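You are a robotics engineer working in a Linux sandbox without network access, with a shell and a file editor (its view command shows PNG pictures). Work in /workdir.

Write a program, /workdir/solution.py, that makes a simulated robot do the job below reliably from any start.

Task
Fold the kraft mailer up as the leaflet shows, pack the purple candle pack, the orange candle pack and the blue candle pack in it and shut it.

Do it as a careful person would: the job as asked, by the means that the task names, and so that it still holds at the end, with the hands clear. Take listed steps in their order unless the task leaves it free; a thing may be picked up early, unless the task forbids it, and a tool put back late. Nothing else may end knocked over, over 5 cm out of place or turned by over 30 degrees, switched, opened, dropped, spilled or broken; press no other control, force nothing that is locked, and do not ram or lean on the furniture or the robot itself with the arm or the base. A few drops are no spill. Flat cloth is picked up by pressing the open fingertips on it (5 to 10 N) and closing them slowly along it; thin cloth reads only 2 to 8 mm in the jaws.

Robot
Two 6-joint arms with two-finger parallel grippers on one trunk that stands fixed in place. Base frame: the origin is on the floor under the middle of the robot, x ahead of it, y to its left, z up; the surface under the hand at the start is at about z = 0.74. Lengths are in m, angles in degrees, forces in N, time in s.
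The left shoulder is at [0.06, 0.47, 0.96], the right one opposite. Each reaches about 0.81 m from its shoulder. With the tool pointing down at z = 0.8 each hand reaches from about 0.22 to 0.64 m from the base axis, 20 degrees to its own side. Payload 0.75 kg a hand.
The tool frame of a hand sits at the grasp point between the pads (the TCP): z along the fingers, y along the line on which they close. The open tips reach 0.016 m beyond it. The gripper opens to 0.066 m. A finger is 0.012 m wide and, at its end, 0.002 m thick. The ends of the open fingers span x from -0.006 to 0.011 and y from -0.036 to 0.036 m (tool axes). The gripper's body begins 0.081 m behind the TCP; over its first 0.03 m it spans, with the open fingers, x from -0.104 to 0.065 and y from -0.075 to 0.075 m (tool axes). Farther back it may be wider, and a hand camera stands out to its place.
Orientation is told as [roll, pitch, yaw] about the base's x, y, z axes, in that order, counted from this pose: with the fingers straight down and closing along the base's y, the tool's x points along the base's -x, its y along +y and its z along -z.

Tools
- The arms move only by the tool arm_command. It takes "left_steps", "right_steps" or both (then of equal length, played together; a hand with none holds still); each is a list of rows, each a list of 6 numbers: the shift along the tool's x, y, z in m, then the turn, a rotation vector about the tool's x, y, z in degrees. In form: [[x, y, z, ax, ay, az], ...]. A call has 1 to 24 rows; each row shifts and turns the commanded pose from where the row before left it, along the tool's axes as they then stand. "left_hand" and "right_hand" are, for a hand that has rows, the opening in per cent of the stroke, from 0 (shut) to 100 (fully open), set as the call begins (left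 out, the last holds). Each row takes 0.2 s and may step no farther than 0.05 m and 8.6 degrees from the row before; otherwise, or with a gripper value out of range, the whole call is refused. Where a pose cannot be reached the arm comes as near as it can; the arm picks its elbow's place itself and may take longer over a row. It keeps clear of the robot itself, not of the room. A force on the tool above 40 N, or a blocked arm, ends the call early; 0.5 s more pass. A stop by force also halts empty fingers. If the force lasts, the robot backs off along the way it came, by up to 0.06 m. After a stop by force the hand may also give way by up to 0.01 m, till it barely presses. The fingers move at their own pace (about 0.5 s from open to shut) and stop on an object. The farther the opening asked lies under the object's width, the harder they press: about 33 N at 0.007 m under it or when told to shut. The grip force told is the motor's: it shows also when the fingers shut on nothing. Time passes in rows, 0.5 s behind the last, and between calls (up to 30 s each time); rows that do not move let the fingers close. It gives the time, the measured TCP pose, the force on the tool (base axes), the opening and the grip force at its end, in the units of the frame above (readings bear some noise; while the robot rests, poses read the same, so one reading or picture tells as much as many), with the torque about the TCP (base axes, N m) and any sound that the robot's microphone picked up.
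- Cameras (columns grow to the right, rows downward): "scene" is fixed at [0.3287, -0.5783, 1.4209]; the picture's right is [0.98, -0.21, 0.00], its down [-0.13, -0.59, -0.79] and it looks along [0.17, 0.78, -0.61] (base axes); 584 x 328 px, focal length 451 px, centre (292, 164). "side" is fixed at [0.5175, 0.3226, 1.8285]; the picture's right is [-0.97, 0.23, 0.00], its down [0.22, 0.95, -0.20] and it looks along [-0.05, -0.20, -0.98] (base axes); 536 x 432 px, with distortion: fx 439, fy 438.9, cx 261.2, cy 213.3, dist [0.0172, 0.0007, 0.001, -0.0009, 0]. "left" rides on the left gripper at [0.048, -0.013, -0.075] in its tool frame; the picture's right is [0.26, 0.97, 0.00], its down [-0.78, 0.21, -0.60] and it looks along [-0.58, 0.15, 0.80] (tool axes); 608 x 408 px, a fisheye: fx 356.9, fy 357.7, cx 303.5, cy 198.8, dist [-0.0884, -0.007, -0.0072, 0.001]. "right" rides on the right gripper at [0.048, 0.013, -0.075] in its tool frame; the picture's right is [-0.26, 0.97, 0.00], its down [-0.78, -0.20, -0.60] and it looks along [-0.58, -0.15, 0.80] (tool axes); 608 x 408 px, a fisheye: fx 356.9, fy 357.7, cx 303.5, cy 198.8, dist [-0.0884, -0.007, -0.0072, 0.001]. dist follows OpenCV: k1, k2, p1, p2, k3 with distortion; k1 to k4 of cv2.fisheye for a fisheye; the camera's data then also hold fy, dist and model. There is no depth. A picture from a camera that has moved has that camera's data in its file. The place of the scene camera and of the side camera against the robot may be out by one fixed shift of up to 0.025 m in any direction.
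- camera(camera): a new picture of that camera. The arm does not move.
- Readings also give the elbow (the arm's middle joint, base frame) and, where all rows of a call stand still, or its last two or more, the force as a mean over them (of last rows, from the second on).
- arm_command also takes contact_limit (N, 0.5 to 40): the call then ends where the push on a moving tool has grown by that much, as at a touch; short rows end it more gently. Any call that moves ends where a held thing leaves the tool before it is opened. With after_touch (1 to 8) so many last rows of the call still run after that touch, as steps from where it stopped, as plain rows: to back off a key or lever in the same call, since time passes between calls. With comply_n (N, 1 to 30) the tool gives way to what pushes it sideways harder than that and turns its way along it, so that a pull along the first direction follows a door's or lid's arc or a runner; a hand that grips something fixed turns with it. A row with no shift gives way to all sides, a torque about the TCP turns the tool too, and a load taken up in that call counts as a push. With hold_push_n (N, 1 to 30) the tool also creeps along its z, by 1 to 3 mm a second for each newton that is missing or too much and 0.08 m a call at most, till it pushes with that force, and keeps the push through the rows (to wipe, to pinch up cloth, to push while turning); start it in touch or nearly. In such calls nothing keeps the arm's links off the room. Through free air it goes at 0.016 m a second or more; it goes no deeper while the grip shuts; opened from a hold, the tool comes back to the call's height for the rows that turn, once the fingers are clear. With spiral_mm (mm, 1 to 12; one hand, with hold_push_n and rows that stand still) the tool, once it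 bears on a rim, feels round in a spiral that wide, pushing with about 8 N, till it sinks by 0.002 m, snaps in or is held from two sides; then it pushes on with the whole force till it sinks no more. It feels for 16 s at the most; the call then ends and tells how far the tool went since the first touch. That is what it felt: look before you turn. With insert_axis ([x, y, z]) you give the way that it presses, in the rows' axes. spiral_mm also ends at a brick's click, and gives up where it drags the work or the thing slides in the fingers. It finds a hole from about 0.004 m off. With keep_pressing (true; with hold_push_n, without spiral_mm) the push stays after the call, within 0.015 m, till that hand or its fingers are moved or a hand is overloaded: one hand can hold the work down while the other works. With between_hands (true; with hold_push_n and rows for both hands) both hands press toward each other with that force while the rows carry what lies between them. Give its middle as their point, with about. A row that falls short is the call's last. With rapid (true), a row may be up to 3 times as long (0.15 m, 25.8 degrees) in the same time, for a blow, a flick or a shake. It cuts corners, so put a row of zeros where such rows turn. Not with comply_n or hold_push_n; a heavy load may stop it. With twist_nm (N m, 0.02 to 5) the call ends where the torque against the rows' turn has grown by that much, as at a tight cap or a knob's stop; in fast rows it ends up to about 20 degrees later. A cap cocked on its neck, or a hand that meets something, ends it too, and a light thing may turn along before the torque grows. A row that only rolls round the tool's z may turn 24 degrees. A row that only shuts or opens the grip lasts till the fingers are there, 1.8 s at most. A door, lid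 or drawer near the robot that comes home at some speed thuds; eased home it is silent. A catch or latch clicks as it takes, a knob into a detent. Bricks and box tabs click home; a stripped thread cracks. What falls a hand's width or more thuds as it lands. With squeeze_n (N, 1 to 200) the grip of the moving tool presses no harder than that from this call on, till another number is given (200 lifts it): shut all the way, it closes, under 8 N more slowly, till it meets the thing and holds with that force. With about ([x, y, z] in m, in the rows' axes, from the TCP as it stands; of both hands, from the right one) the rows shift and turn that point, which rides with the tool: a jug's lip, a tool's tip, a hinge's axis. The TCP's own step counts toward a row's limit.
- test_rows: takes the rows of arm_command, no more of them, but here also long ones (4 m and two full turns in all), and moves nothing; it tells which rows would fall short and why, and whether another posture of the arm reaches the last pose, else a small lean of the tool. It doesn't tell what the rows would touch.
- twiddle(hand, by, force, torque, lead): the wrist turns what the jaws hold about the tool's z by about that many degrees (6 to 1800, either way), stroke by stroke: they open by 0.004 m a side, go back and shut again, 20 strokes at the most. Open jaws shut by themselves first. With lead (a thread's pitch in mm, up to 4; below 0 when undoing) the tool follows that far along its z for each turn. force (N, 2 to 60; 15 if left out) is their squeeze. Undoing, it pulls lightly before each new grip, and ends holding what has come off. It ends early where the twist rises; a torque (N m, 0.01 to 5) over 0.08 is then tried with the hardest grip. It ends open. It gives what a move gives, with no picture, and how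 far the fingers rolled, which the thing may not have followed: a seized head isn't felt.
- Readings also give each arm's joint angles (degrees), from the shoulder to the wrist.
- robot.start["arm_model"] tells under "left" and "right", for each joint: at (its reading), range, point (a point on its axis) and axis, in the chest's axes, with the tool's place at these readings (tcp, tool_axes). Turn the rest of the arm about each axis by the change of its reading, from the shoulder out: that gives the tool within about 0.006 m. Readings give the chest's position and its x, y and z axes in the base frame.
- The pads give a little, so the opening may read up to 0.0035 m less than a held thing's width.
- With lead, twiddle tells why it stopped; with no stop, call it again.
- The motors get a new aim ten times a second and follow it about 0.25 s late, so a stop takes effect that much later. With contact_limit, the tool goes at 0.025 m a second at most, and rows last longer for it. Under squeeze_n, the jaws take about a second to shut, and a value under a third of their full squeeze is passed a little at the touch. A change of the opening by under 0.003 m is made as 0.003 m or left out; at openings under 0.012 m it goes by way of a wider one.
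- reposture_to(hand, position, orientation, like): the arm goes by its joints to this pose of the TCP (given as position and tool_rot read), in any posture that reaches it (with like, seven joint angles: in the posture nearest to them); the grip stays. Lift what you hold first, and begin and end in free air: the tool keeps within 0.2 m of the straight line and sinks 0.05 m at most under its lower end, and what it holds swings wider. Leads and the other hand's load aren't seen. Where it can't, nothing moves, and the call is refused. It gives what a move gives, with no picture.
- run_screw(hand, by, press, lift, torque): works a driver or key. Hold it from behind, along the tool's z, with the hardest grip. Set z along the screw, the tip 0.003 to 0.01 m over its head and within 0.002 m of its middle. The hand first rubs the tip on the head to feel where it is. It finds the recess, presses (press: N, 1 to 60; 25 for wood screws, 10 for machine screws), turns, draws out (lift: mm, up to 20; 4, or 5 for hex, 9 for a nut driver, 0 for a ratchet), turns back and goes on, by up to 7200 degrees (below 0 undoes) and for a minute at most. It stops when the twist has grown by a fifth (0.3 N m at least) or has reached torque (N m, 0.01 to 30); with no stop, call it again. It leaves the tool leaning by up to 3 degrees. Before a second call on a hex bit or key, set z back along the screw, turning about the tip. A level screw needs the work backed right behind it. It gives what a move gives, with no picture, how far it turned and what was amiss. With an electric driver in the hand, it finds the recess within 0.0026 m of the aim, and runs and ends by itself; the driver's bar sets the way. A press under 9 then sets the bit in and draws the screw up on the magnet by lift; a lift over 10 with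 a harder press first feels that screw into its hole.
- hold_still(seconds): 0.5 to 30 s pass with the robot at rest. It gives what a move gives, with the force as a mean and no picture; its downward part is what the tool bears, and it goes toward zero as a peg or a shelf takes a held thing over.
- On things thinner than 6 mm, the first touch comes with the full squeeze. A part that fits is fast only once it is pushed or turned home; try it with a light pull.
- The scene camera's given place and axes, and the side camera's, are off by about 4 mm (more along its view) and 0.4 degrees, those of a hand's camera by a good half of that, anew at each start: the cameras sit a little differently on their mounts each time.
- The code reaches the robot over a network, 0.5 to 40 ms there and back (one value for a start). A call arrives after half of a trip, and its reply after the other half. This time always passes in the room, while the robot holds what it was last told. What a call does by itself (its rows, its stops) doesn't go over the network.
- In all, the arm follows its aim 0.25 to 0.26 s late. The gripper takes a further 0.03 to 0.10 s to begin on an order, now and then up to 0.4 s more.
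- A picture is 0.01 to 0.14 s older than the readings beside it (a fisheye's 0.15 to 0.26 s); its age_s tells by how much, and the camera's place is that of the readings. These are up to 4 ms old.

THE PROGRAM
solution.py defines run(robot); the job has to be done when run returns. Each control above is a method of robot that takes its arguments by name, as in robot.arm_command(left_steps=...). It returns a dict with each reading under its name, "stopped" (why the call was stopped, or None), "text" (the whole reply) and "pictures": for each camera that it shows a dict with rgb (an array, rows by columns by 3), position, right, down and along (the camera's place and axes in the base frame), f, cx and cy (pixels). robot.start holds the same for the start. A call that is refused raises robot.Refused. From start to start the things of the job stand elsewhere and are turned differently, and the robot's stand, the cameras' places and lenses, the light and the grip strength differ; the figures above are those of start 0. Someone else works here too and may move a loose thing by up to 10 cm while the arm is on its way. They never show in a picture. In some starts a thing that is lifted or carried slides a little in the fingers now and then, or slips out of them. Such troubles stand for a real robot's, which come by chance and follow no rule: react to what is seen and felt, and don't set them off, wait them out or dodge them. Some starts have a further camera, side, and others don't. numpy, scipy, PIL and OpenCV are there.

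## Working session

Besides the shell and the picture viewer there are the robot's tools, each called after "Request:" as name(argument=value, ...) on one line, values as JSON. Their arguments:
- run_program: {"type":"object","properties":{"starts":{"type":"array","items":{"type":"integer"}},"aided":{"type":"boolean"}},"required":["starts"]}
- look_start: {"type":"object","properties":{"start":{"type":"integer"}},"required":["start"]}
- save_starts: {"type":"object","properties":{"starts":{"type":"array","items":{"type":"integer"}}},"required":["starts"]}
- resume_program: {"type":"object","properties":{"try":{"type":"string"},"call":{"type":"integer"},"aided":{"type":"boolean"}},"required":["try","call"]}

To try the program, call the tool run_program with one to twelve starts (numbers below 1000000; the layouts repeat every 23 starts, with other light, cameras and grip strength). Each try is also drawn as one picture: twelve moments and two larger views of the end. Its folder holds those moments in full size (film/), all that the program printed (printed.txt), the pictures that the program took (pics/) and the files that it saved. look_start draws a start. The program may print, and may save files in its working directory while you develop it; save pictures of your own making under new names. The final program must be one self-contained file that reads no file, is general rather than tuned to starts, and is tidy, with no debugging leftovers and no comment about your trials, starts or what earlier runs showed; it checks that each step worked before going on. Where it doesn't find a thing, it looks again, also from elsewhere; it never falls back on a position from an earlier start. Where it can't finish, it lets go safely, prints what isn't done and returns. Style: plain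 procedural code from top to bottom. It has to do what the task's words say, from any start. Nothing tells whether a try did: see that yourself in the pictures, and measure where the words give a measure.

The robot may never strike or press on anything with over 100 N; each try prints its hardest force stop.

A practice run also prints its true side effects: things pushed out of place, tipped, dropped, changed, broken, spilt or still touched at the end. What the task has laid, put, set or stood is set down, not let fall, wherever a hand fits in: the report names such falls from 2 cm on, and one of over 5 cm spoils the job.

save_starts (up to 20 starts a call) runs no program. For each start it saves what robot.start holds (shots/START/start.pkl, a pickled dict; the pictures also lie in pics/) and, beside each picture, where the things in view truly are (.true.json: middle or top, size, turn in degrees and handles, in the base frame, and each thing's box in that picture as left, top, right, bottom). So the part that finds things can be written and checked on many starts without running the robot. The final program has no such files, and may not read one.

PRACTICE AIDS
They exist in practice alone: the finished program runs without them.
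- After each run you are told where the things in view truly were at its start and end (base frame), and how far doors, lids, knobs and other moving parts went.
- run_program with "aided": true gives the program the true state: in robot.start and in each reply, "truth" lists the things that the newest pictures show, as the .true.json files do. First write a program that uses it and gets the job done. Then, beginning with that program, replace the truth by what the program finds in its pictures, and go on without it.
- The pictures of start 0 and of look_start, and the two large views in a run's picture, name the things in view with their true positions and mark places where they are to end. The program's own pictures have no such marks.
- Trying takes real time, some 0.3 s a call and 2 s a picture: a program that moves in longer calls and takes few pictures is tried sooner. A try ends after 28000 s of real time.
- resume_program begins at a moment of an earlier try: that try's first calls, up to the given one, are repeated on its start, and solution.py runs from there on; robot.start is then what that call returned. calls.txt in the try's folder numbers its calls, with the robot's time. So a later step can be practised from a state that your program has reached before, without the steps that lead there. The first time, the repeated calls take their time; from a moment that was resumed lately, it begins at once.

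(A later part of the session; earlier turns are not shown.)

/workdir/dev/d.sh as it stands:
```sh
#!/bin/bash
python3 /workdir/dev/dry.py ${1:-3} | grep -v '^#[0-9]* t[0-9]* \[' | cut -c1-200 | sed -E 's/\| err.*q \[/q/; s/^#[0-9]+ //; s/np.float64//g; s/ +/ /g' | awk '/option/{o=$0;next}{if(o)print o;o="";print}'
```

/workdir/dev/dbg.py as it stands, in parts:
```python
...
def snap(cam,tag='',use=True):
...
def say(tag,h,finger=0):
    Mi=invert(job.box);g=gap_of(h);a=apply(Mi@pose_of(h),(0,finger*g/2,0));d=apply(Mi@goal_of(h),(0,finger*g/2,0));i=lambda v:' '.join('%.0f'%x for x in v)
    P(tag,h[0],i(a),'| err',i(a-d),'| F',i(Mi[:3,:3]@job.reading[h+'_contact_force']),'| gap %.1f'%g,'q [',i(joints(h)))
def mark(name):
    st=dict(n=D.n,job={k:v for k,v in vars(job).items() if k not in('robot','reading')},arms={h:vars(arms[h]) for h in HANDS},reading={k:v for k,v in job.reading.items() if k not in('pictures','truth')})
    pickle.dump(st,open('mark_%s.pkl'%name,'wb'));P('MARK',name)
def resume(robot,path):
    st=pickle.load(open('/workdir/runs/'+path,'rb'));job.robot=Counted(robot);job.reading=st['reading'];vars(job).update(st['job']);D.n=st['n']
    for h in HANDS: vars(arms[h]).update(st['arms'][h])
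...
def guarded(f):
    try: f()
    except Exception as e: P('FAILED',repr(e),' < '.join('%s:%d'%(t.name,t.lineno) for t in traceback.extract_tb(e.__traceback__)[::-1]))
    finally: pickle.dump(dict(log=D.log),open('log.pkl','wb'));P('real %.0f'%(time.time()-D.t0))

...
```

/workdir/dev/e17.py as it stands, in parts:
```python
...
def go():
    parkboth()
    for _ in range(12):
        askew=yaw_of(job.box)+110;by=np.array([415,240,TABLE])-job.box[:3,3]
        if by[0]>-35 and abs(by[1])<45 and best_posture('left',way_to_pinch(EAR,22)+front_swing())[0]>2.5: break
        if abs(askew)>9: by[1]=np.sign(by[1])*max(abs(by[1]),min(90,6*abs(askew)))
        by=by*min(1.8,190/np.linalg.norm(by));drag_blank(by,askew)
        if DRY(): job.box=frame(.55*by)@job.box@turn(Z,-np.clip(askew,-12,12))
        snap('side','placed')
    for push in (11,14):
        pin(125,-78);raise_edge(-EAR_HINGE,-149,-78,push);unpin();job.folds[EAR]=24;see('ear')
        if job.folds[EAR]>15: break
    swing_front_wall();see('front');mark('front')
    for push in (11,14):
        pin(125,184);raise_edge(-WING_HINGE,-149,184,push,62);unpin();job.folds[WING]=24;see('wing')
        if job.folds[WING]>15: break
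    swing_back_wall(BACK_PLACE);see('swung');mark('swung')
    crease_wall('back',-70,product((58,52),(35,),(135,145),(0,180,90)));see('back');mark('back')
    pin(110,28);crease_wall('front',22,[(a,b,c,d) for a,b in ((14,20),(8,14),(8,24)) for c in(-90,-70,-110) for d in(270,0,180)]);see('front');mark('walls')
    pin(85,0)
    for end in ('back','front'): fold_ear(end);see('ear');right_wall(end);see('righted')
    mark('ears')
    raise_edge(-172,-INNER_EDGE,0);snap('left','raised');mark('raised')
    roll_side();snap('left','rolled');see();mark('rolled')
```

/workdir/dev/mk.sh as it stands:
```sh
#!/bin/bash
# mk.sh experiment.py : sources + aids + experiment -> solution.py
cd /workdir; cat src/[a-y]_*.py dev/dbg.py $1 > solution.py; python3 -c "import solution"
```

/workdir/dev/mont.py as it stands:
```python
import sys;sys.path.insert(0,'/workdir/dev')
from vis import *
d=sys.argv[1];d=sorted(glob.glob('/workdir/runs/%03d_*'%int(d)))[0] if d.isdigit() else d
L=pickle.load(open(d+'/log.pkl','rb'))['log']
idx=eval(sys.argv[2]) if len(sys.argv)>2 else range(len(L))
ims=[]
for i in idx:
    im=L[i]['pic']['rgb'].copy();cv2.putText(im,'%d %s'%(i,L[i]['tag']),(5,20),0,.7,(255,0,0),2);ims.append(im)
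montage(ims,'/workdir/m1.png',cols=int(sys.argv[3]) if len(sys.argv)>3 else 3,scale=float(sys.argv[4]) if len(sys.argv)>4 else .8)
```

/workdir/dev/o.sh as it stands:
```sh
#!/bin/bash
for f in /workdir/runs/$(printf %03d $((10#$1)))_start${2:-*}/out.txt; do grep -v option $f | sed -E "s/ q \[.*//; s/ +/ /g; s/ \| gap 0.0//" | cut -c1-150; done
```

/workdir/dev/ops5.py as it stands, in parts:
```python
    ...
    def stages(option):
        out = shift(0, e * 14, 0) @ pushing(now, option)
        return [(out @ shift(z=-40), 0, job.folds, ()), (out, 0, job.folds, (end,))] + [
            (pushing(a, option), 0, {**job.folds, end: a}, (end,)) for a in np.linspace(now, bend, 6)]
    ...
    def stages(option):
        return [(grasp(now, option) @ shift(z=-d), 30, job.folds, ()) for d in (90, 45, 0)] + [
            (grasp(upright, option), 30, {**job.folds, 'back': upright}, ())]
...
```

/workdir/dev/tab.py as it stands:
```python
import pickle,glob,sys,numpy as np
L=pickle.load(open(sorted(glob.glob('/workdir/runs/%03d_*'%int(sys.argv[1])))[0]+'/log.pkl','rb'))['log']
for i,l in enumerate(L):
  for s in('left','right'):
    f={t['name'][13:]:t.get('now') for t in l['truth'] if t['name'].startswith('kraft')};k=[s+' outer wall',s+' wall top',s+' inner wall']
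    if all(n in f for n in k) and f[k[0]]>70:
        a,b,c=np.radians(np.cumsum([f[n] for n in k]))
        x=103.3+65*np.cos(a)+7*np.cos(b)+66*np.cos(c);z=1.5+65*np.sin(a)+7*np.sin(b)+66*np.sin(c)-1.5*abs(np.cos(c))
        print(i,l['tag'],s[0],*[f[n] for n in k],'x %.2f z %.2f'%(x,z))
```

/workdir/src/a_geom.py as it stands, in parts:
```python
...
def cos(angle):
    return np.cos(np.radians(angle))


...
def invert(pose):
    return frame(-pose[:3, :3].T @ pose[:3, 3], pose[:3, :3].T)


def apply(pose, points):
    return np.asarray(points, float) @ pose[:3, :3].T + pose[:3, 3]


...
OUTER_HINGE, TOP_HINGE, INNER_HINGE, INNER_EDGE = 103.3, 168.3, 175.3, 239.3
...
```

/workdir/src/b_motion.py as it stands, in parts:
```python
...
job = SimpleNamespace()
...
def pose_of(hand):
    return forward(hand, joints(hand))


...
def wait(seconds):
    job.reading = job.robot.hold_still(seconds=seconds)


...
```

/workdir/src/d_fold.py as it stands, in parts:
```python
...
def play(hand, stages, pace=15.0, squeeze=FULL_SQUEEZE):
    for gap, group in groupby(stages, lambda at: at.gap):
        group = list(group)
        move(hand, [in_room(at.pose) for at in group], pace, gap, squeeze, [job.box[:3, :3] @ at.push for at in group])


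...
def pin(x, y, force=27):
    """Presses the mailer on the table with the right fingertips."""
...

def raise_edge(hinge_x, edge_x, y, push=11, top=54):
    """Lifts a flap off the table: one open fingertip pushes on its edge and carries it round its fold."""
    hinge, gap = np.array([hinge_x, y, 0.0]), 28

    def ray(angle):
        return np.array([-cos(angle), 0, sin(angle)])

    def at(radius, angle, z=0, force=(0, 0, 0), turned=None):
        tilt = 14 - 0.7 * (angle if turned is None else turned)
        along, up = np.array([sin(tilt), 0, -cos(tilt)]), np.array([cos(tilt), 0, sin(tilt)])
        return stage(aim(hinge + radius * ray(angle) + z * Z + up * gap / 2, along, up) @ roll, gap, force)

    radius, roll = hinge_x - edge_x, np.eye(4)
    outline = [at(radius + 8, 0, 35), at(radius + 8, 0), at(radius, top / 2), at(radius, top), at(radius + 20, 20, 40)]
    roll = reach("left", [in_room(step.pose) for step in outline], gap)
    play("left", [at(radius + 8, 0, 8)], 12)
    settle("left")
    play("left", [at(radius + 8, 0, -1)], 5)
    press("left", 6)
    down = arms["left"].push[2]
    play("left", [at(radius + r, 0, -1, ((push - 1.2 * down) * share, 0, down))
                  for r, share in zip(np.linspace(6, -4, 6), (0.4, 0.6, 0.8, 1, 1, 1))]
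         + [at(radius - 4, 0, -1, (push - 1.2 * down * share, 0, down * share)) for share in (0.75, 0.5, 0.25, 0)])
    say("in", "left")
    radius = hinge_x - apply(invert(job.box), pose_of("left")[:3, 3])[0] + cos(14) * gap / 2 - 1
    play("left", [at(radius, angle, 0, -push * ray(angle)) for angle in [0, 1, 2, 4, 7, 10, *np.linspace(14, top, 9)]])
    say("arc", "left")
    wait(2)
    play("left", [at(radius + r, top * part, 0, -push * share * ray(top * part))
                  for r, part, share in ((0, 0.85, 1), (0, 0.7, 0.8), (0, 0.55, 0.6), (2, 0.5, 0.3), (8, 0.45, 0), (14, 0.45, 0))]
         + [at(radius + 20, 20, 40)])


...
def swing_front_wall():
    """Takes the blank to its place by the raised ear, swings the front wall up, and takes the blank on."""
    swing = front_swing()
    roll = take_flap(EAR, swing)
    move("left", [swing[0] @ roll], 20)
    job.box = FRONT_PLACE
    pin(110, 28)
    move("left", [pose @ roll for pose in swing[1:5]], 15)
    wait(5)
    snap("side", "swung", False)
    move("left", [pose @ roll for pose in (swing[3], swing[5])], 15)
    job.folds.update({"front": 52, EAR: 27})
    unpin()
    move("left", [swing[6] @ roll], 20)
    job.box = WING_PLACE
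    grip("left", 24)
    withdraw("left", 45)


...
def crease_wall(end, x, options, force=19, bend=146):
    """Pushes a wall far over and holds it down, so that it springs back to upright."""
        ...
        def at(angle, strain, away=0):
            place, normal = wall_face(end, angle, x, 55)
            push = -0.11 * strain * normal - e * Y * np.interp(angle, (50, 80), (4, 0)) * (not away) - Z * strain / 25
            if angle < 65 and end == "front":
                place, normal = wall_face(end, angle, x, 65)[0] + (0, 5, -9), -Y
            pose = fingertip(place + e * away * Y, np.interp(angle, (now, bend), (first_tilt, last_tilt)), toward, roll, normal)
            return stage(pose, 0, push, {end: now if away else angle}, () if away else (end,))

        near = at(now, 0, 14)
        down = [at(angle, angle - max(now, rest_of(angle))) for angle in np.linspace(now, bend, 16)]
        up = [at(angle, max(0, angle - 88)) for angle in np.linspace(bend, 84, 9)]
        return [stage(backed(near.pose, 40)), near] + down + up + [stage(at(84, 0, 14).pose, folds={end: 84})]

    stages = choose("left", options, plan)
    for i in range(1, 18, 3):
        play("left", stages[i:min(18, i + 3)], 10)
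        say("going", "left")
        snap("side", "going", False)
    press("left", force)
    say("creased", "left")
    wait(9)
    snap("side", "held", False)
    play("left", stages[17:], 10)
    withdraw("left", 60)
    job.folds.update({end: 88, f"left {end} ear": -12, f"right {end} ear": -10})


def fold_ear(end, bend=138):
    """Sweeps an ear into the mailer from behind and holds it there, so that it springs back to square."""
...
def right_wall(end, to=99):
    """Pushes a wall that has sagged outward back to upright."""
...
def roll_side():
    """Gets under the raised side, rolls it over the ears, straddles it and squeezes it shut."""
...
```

```bash
cd /workdir; dev/o.sh 60; grep option runs/060*/out.txt; python3 dev/mont.py 60 "[0,1,2,3,4,5]" 3 .8
```

```text
#139 t227 pin r 140 1 7 | err -0 1 1 | F 3 0 27
#143 t238 going l 50 -90 48 | err -0 2 2 | F -0 -2 -4
#144 t238 [0] going side (386 242 -92) fr=57 ba=92 Lfrea=22 Rbaea=-25
#145 t240 going l 50 -74 56 | err 0 1 3 | F -4 -6 2
#146 t240 [1] going side (386 242 -92) fr=73 ba=92 Lfrea=22 Rbaea=-25
#147 t241 going l 50 -56 59 | err 0 -0 2 | F -4 -7 2
#148 t241 [2] going side (386 242 -92) fr=89 ba=92 Lfrea=22 Rbaea=-25
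#149 t242 going l 50 -38 54 | err -0 -1 -0 | F -4 -10 3
#150 t242 [3] going side (386 242 -92) fr=108 ba=92 Lfrea=22 Rbaea=-25
#151 t243 going l 51 -21 44 | err 1 -2 -0 | F -3 -8 4
#152 t243 [4] going side (386 242 -92) fr=127 ba=92 Lfrea=10 Rbaea=-25
#153 t244 going l 50 -14 37 | err 0 -4 2 | F -4 -12 15
#154 t244 [5] going side (386 242 -92) fr=137 ba=92 Rfrea=-3 Rbaea=-25
#157 t247 creased l 48 -12 29 | err -2 -3 -6 | F 2 -3 14
#159 t256 [6] held side (387 242 -92) fr=146 ba=92 Lfrea=-24 Rfrea=-24 Rbaea=-25
#162 t261 [7] side (387 242 -92) fr=87 ba=92 Lfrea=-3 Rfrea=-10 Rbaea=-25
#162 t261 MARK walls
#162 t261 real 278
#135 t220   option (44, -113) card 8 arm 9
#139 t227   option (24, 24, -110, 270) card -0 arm 0
#139 t227   option (24, 24, -125, 270) card 0 arm 0
#139 t227   option (24, 24, -90, 270) card 1 arm -inf
```

```bash
cd /workdir; python3 - <<'E'
s=open('src/d_fold.py').read()
s=s.replace('''    for i in range(1, 18, 3):
        play("left", stages[i:min(18, i + 3)], 10)
        say("going", "left")
        snap("side", "going", False)
''','''    play("left", stages[1:18], 10)
''')
s=s.replace('''    radius = hinge_x - apply(invert(job.box), pose_of("left")[:3, 3])[0] + cos(14) * gap / 2 - 1
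    play("left", [at(radius, angle, 0, -push * ray(angle)) for angle in [0, 1, 2, 4, 7, 10, *np.linspace(14, top, 9)]])
    say("arc", "left")
    wait(2)
''','''    radius = -fingertip_at()[0] - 1
    play("left", [at(radius, angle, 0, -push * ray(angle)) for angle in [0, 1, 2, 4, 7, 10, *np.linspace(14, top, 9)]])
    say("arc", "left")
    lag = np.clip(top - np.degrees(np.arctan2(fingertip_at()[2], -fingertip_at()[0])), 0, 16)
    play("left", [at(radius, top + part * lag, 0, -push * ray(top), top) for part in (0.5, 1)])
    say("arc", "left")
    wait(2)
''')
s=s.replace('''    radius, roll = hinge_x - edge_x, np.eye(4)
''','''    def fingertip_at():
        return min((apply(invert(job.box) @ pose_of("left"), side * gap / 2 * Y) - hinge for side in (1, -1)), key=lambda tip: tip[0])

    radius, roll = hinge_x - edge_x, np.eye(4)
''')
s=s.replace('push=11, top=54','push=11, top=62')
s=s.replace("pin(110, 28)","pin(140, 0)")
open('src/d_fold.py','w').write(s)
s=open('dev/e17.py').read()
s=s.replace("pin(110,28);crease_wall('front',22,[(a,b,c,d) for a,b in ((14,20),(8,14),(8,24)) for c in(-90,-70,-110) for d in(270,0,180)])","pin(140,0,30);crease_wall('front',50,product((24,),(24,),(-110,-125,-90),(270,)))")
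s=s.replace("raise_edge(-172,-INNER_EDGE,0)","raise_edge(-172,-INNER_EDGE,0,11,54)")
open('dev/e17.py','w').write(s)
E
cat > dev/e21.py <<'E'

def run(robot):
    resume(robot,'060_start12/mark_walls.pkl');guarded(go)
def see(tag=''): snap('scene',tag);snap('side',tag)
def go():
    pin(85,0)
    for end in ('back','front'): fold_ear(end);see('ear');right_wall(end);see('righted')
    mark('ears')
    raise_edge(-172,-INNER_EDGE,0,11,54);snap('left','raised');mark('raised')
    roll_side();snap('left','rolled');see();mark('rolled')
E
dev/mk.sh dev/e21.py;dev/d.sh 12 | tail -12
```

```text
t341 MARK ears
t355 in l -222 -0 2 q 8 25 123 -23 37 29
t359 arc l -196 -0 45 q -20 21 120 30 51 -39
t360 arc l -196 -0 45 q -20 21 120 30 51 -39
t365 MARK raised
t365 option (6, 180) card 2 arm -inf
t386 MARK straddled
t389 shut l -97 -26 30 q -28 13 138 31 15 -55
t394 dragged l -97 -26 20 q -28 15 138 36 13 -60
t398 MARK rolled
t398 real 11
```

Request:
resume_program(try="060_start12", call=162, aided=true)

```text
start 12: the program ran to its end; ended at 336 s after 38 calls; force stops 0; side effects: mailer is still touched; picture: runs/061_start12/film.png
truly, at the start (base frame, m): kraft mailer middle [0.398, 0.108, 0.741], turned -59.0 degrees; candle pack middle [0.369, -0.212, 0.787], turned -88.0 degrees; kraft mailer inside top [0.401, 0.11, 0.743], turned -59.0 degrees; candle pack middle [0.433, -0.21, 0.787], turned -88.0 degrees; candle pack middle [0.497, -0.209, 0.787], turned -88.0 degrees; order rack middle [0.433, -0.21, 0.756], turned -88.0 degrees; kraft mailer right front ear middle [0.387, -0.042, 0.741], turned to -0.0 degrees (shut 90.0, open 0.0); kraft mailer front wall middle [0.323, 0.064, 0.741], turned to 0.0 degrees (shut 90.0, open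 0.0); kraft mailer left front ear middle [0.261, 0.171, 0.741], turned to -0.0 degrees (shut 90.0, open 0.0); kraft mailer left outer wall middle [0.328, 0.225, 0.741], turned to -0.0 degrees (shut 90.0, open 0.0); kraft mailer right inner wall middle [0.503, -0.07, 0.741], turned to 0.0 degrees (shut 90.0, open 0.0); kraft mailer right wall top middle [0.485, -0.04, 0.741], turned to 0.0 degrees (shut 90.0, open 0.0); kraft mailer left wall top middle [0.31, 0.256, 0.741], turned to -0.0 degrees (shut 90.0, open 0.0); kraft mailer right outer wall middle [0.467, -0.009, 0.741], turned to -0.0 degrees (shut 90.0, open 0.0); kraft mailer back wall middle [0.472, 0.152, 0.741], turned to -0.0 degrees (shut 90.0, open 0.0); kraft mailer left back ear middle [0.408, 0.258, 0.741], turned to 0.0 degrees (shut 90.0, open 0.0)
truly, at the end (base frame, m): kraft mailer middle [0.379, 0.24, 0.741], turned -89.0 degrees; candle pack middle [0.369, -0.212, 0.787], turned -88.0 degrees; kraft mailer inside top [0.383, 0.24, 0.743], turned -89.0 degrees; candle pack middle [0.433, -0.21, 0.787], turned -88.0 degrees; candle pack middle [0.497, -0.209, 0.787], turned -88.0 degrees; kraft mailer right outer wall middle [0.382, 0.104, 0.742], turned to 0.0 degrees (shut 90.0, open 0.0); kraft mailer left wall top middle [0.375, 0.412, 0.742], turned to 1.1 degrees (shut 90.0, open 0.0); kraft mailer right front ear middle [0.318, 0.115, 0.771], turned to -10.1 degrees (shut 90.0, open 0.0); kraft mailer right back ear middle [0.444, 0.12, 0.773], turned to -25.0 degrees (shut 90.0, open 0.0); kraft mailer left inner wall middle [0.374, 0.447, 0.743], turned to 1.2 degrees (shut 90.0, open 0.0); kraft mailer left front ear middle [0.34, 0.343, 0.777], turned to 81.0 degrees (shut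 90.0, open 0.0); kraft mailer right wall top middle [0.383, 0.068, 0.742], turned to 1.1 degrees (shut 90.0, open 0.0); kraft mailer left outer wall middle [0.376, 0.376, 0.741], turned to -0.0 degrees (shut 90.0, open 0.0); kraft mailer left back ear middle [0.406, 0.348, 0.772], turned to 71.0 degrees (shut 90.0, open 0.0); kraft mailer left lid wing middle [0.42, 0.357, 0.859], turned to 10.1 degrees (shut 90.0, open 0.0); kraft mailer back wall middle [0.431, 0.241, 0.774], turned to 92.4 degrees (shut 90.0, open 0.0)
truly, parts that move: kraft mailer right front ear turns from 90 (shut) to 0 (open) degrees: -0 at the start, -23.6 to 0.6 on the way, -10.1 at the end; kraft mailer front wall turns from 90 (shut) to 0 (open) degrees: 0 at the start, 0 to 146.5 on the way, 79.2 at the end; kraft mailer left front ear turns from 90 (shut) to 0 (open) degrees: -0 at the start, -24.4 to 137.7 on the way, 81 at the end; kraft mailer left outer wall turns from 90 (shut) to 0 (open) degrees: -0 at the start, -0 to 0.1 on the way, -0 at the end; kraft mailer right inner wall turns from 90 (shut) to 0 (open) degrees: 0 at the start, 0 to 0.5 on the way, 0.2 at the end; kraft mailer right wall top turns from 90 (shut) to 0 (open) degrees: 0 at the start, -0.5 to 1.4 on the way, 1.1 at the end; kraft mailer left wall top turns from 90 (shut) to 0 (open) degrees: -0 at the start, -0 to 1.2 on the way, 1.1 at the end; kraft mailer right outer wall turns from 90 (shut) to 0 (open) degrees: -0 at the start, -0 to 1.4 on the way, 0 at the end
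```

```bash
cd /workdir; dev/o.sh 61 | grep -v " scene "; python3 dev/tab.py 61 | tail -8
```

```text
#167 t269 pin r 85 1 7 | err -0 1 1 | F 5 -2 28
#172 t284 ear l -76 25 20 | err -0 0 4 | F -3 -5 3
#174 t291 [0] held left (385 239 -92) fr=87 ba=84 Lfrea=-3 Lbaea=122 Lwi=10 Rfrea=-10 Rbaea=-25
#178 t294 [2] ear side (385 239 -92) fr=87 ba=84 Lfrea=-3 Lbaea=71 Lwi=10 Rfrea=-10 Rbaea=-25
#184 t307 nudge l -80 50 51 | err 0 -0 2 | F -0 13 0
#185 t307 [3] nudged side (379 240 -89) fr=87 ba=93 Lbaea=71 Lwi=10 Rfrea=-10 Rbaea=-25
#189 t309 [5] righted side (379 240 -89) fr=87 ba=92 Lbaea=71 Lwi=10 Rfrea=-10 Rbaea=-25
#194 t325 ear l -75 -30 20 | err 0 -3 1 | F -2 5 -5
#196 t332 [6] held left (379 240 -89) fr=79 ba=92 Lfrea=138 Lbaea=71 Rfrea=-10 Rbaea=-25
#200 t336 [8] ear side (379 240 -89) fr=79 ba=92 Lfrea=81 Lbaea=71 Lwi=10 Rfrea=-10 Rbaea=-25
#200 t336 FAILED Trouble('the left hand finds no room to work') choose:631 < right_wall:883 < go:1030 < guarded:1002
#200 t336 real 156
```

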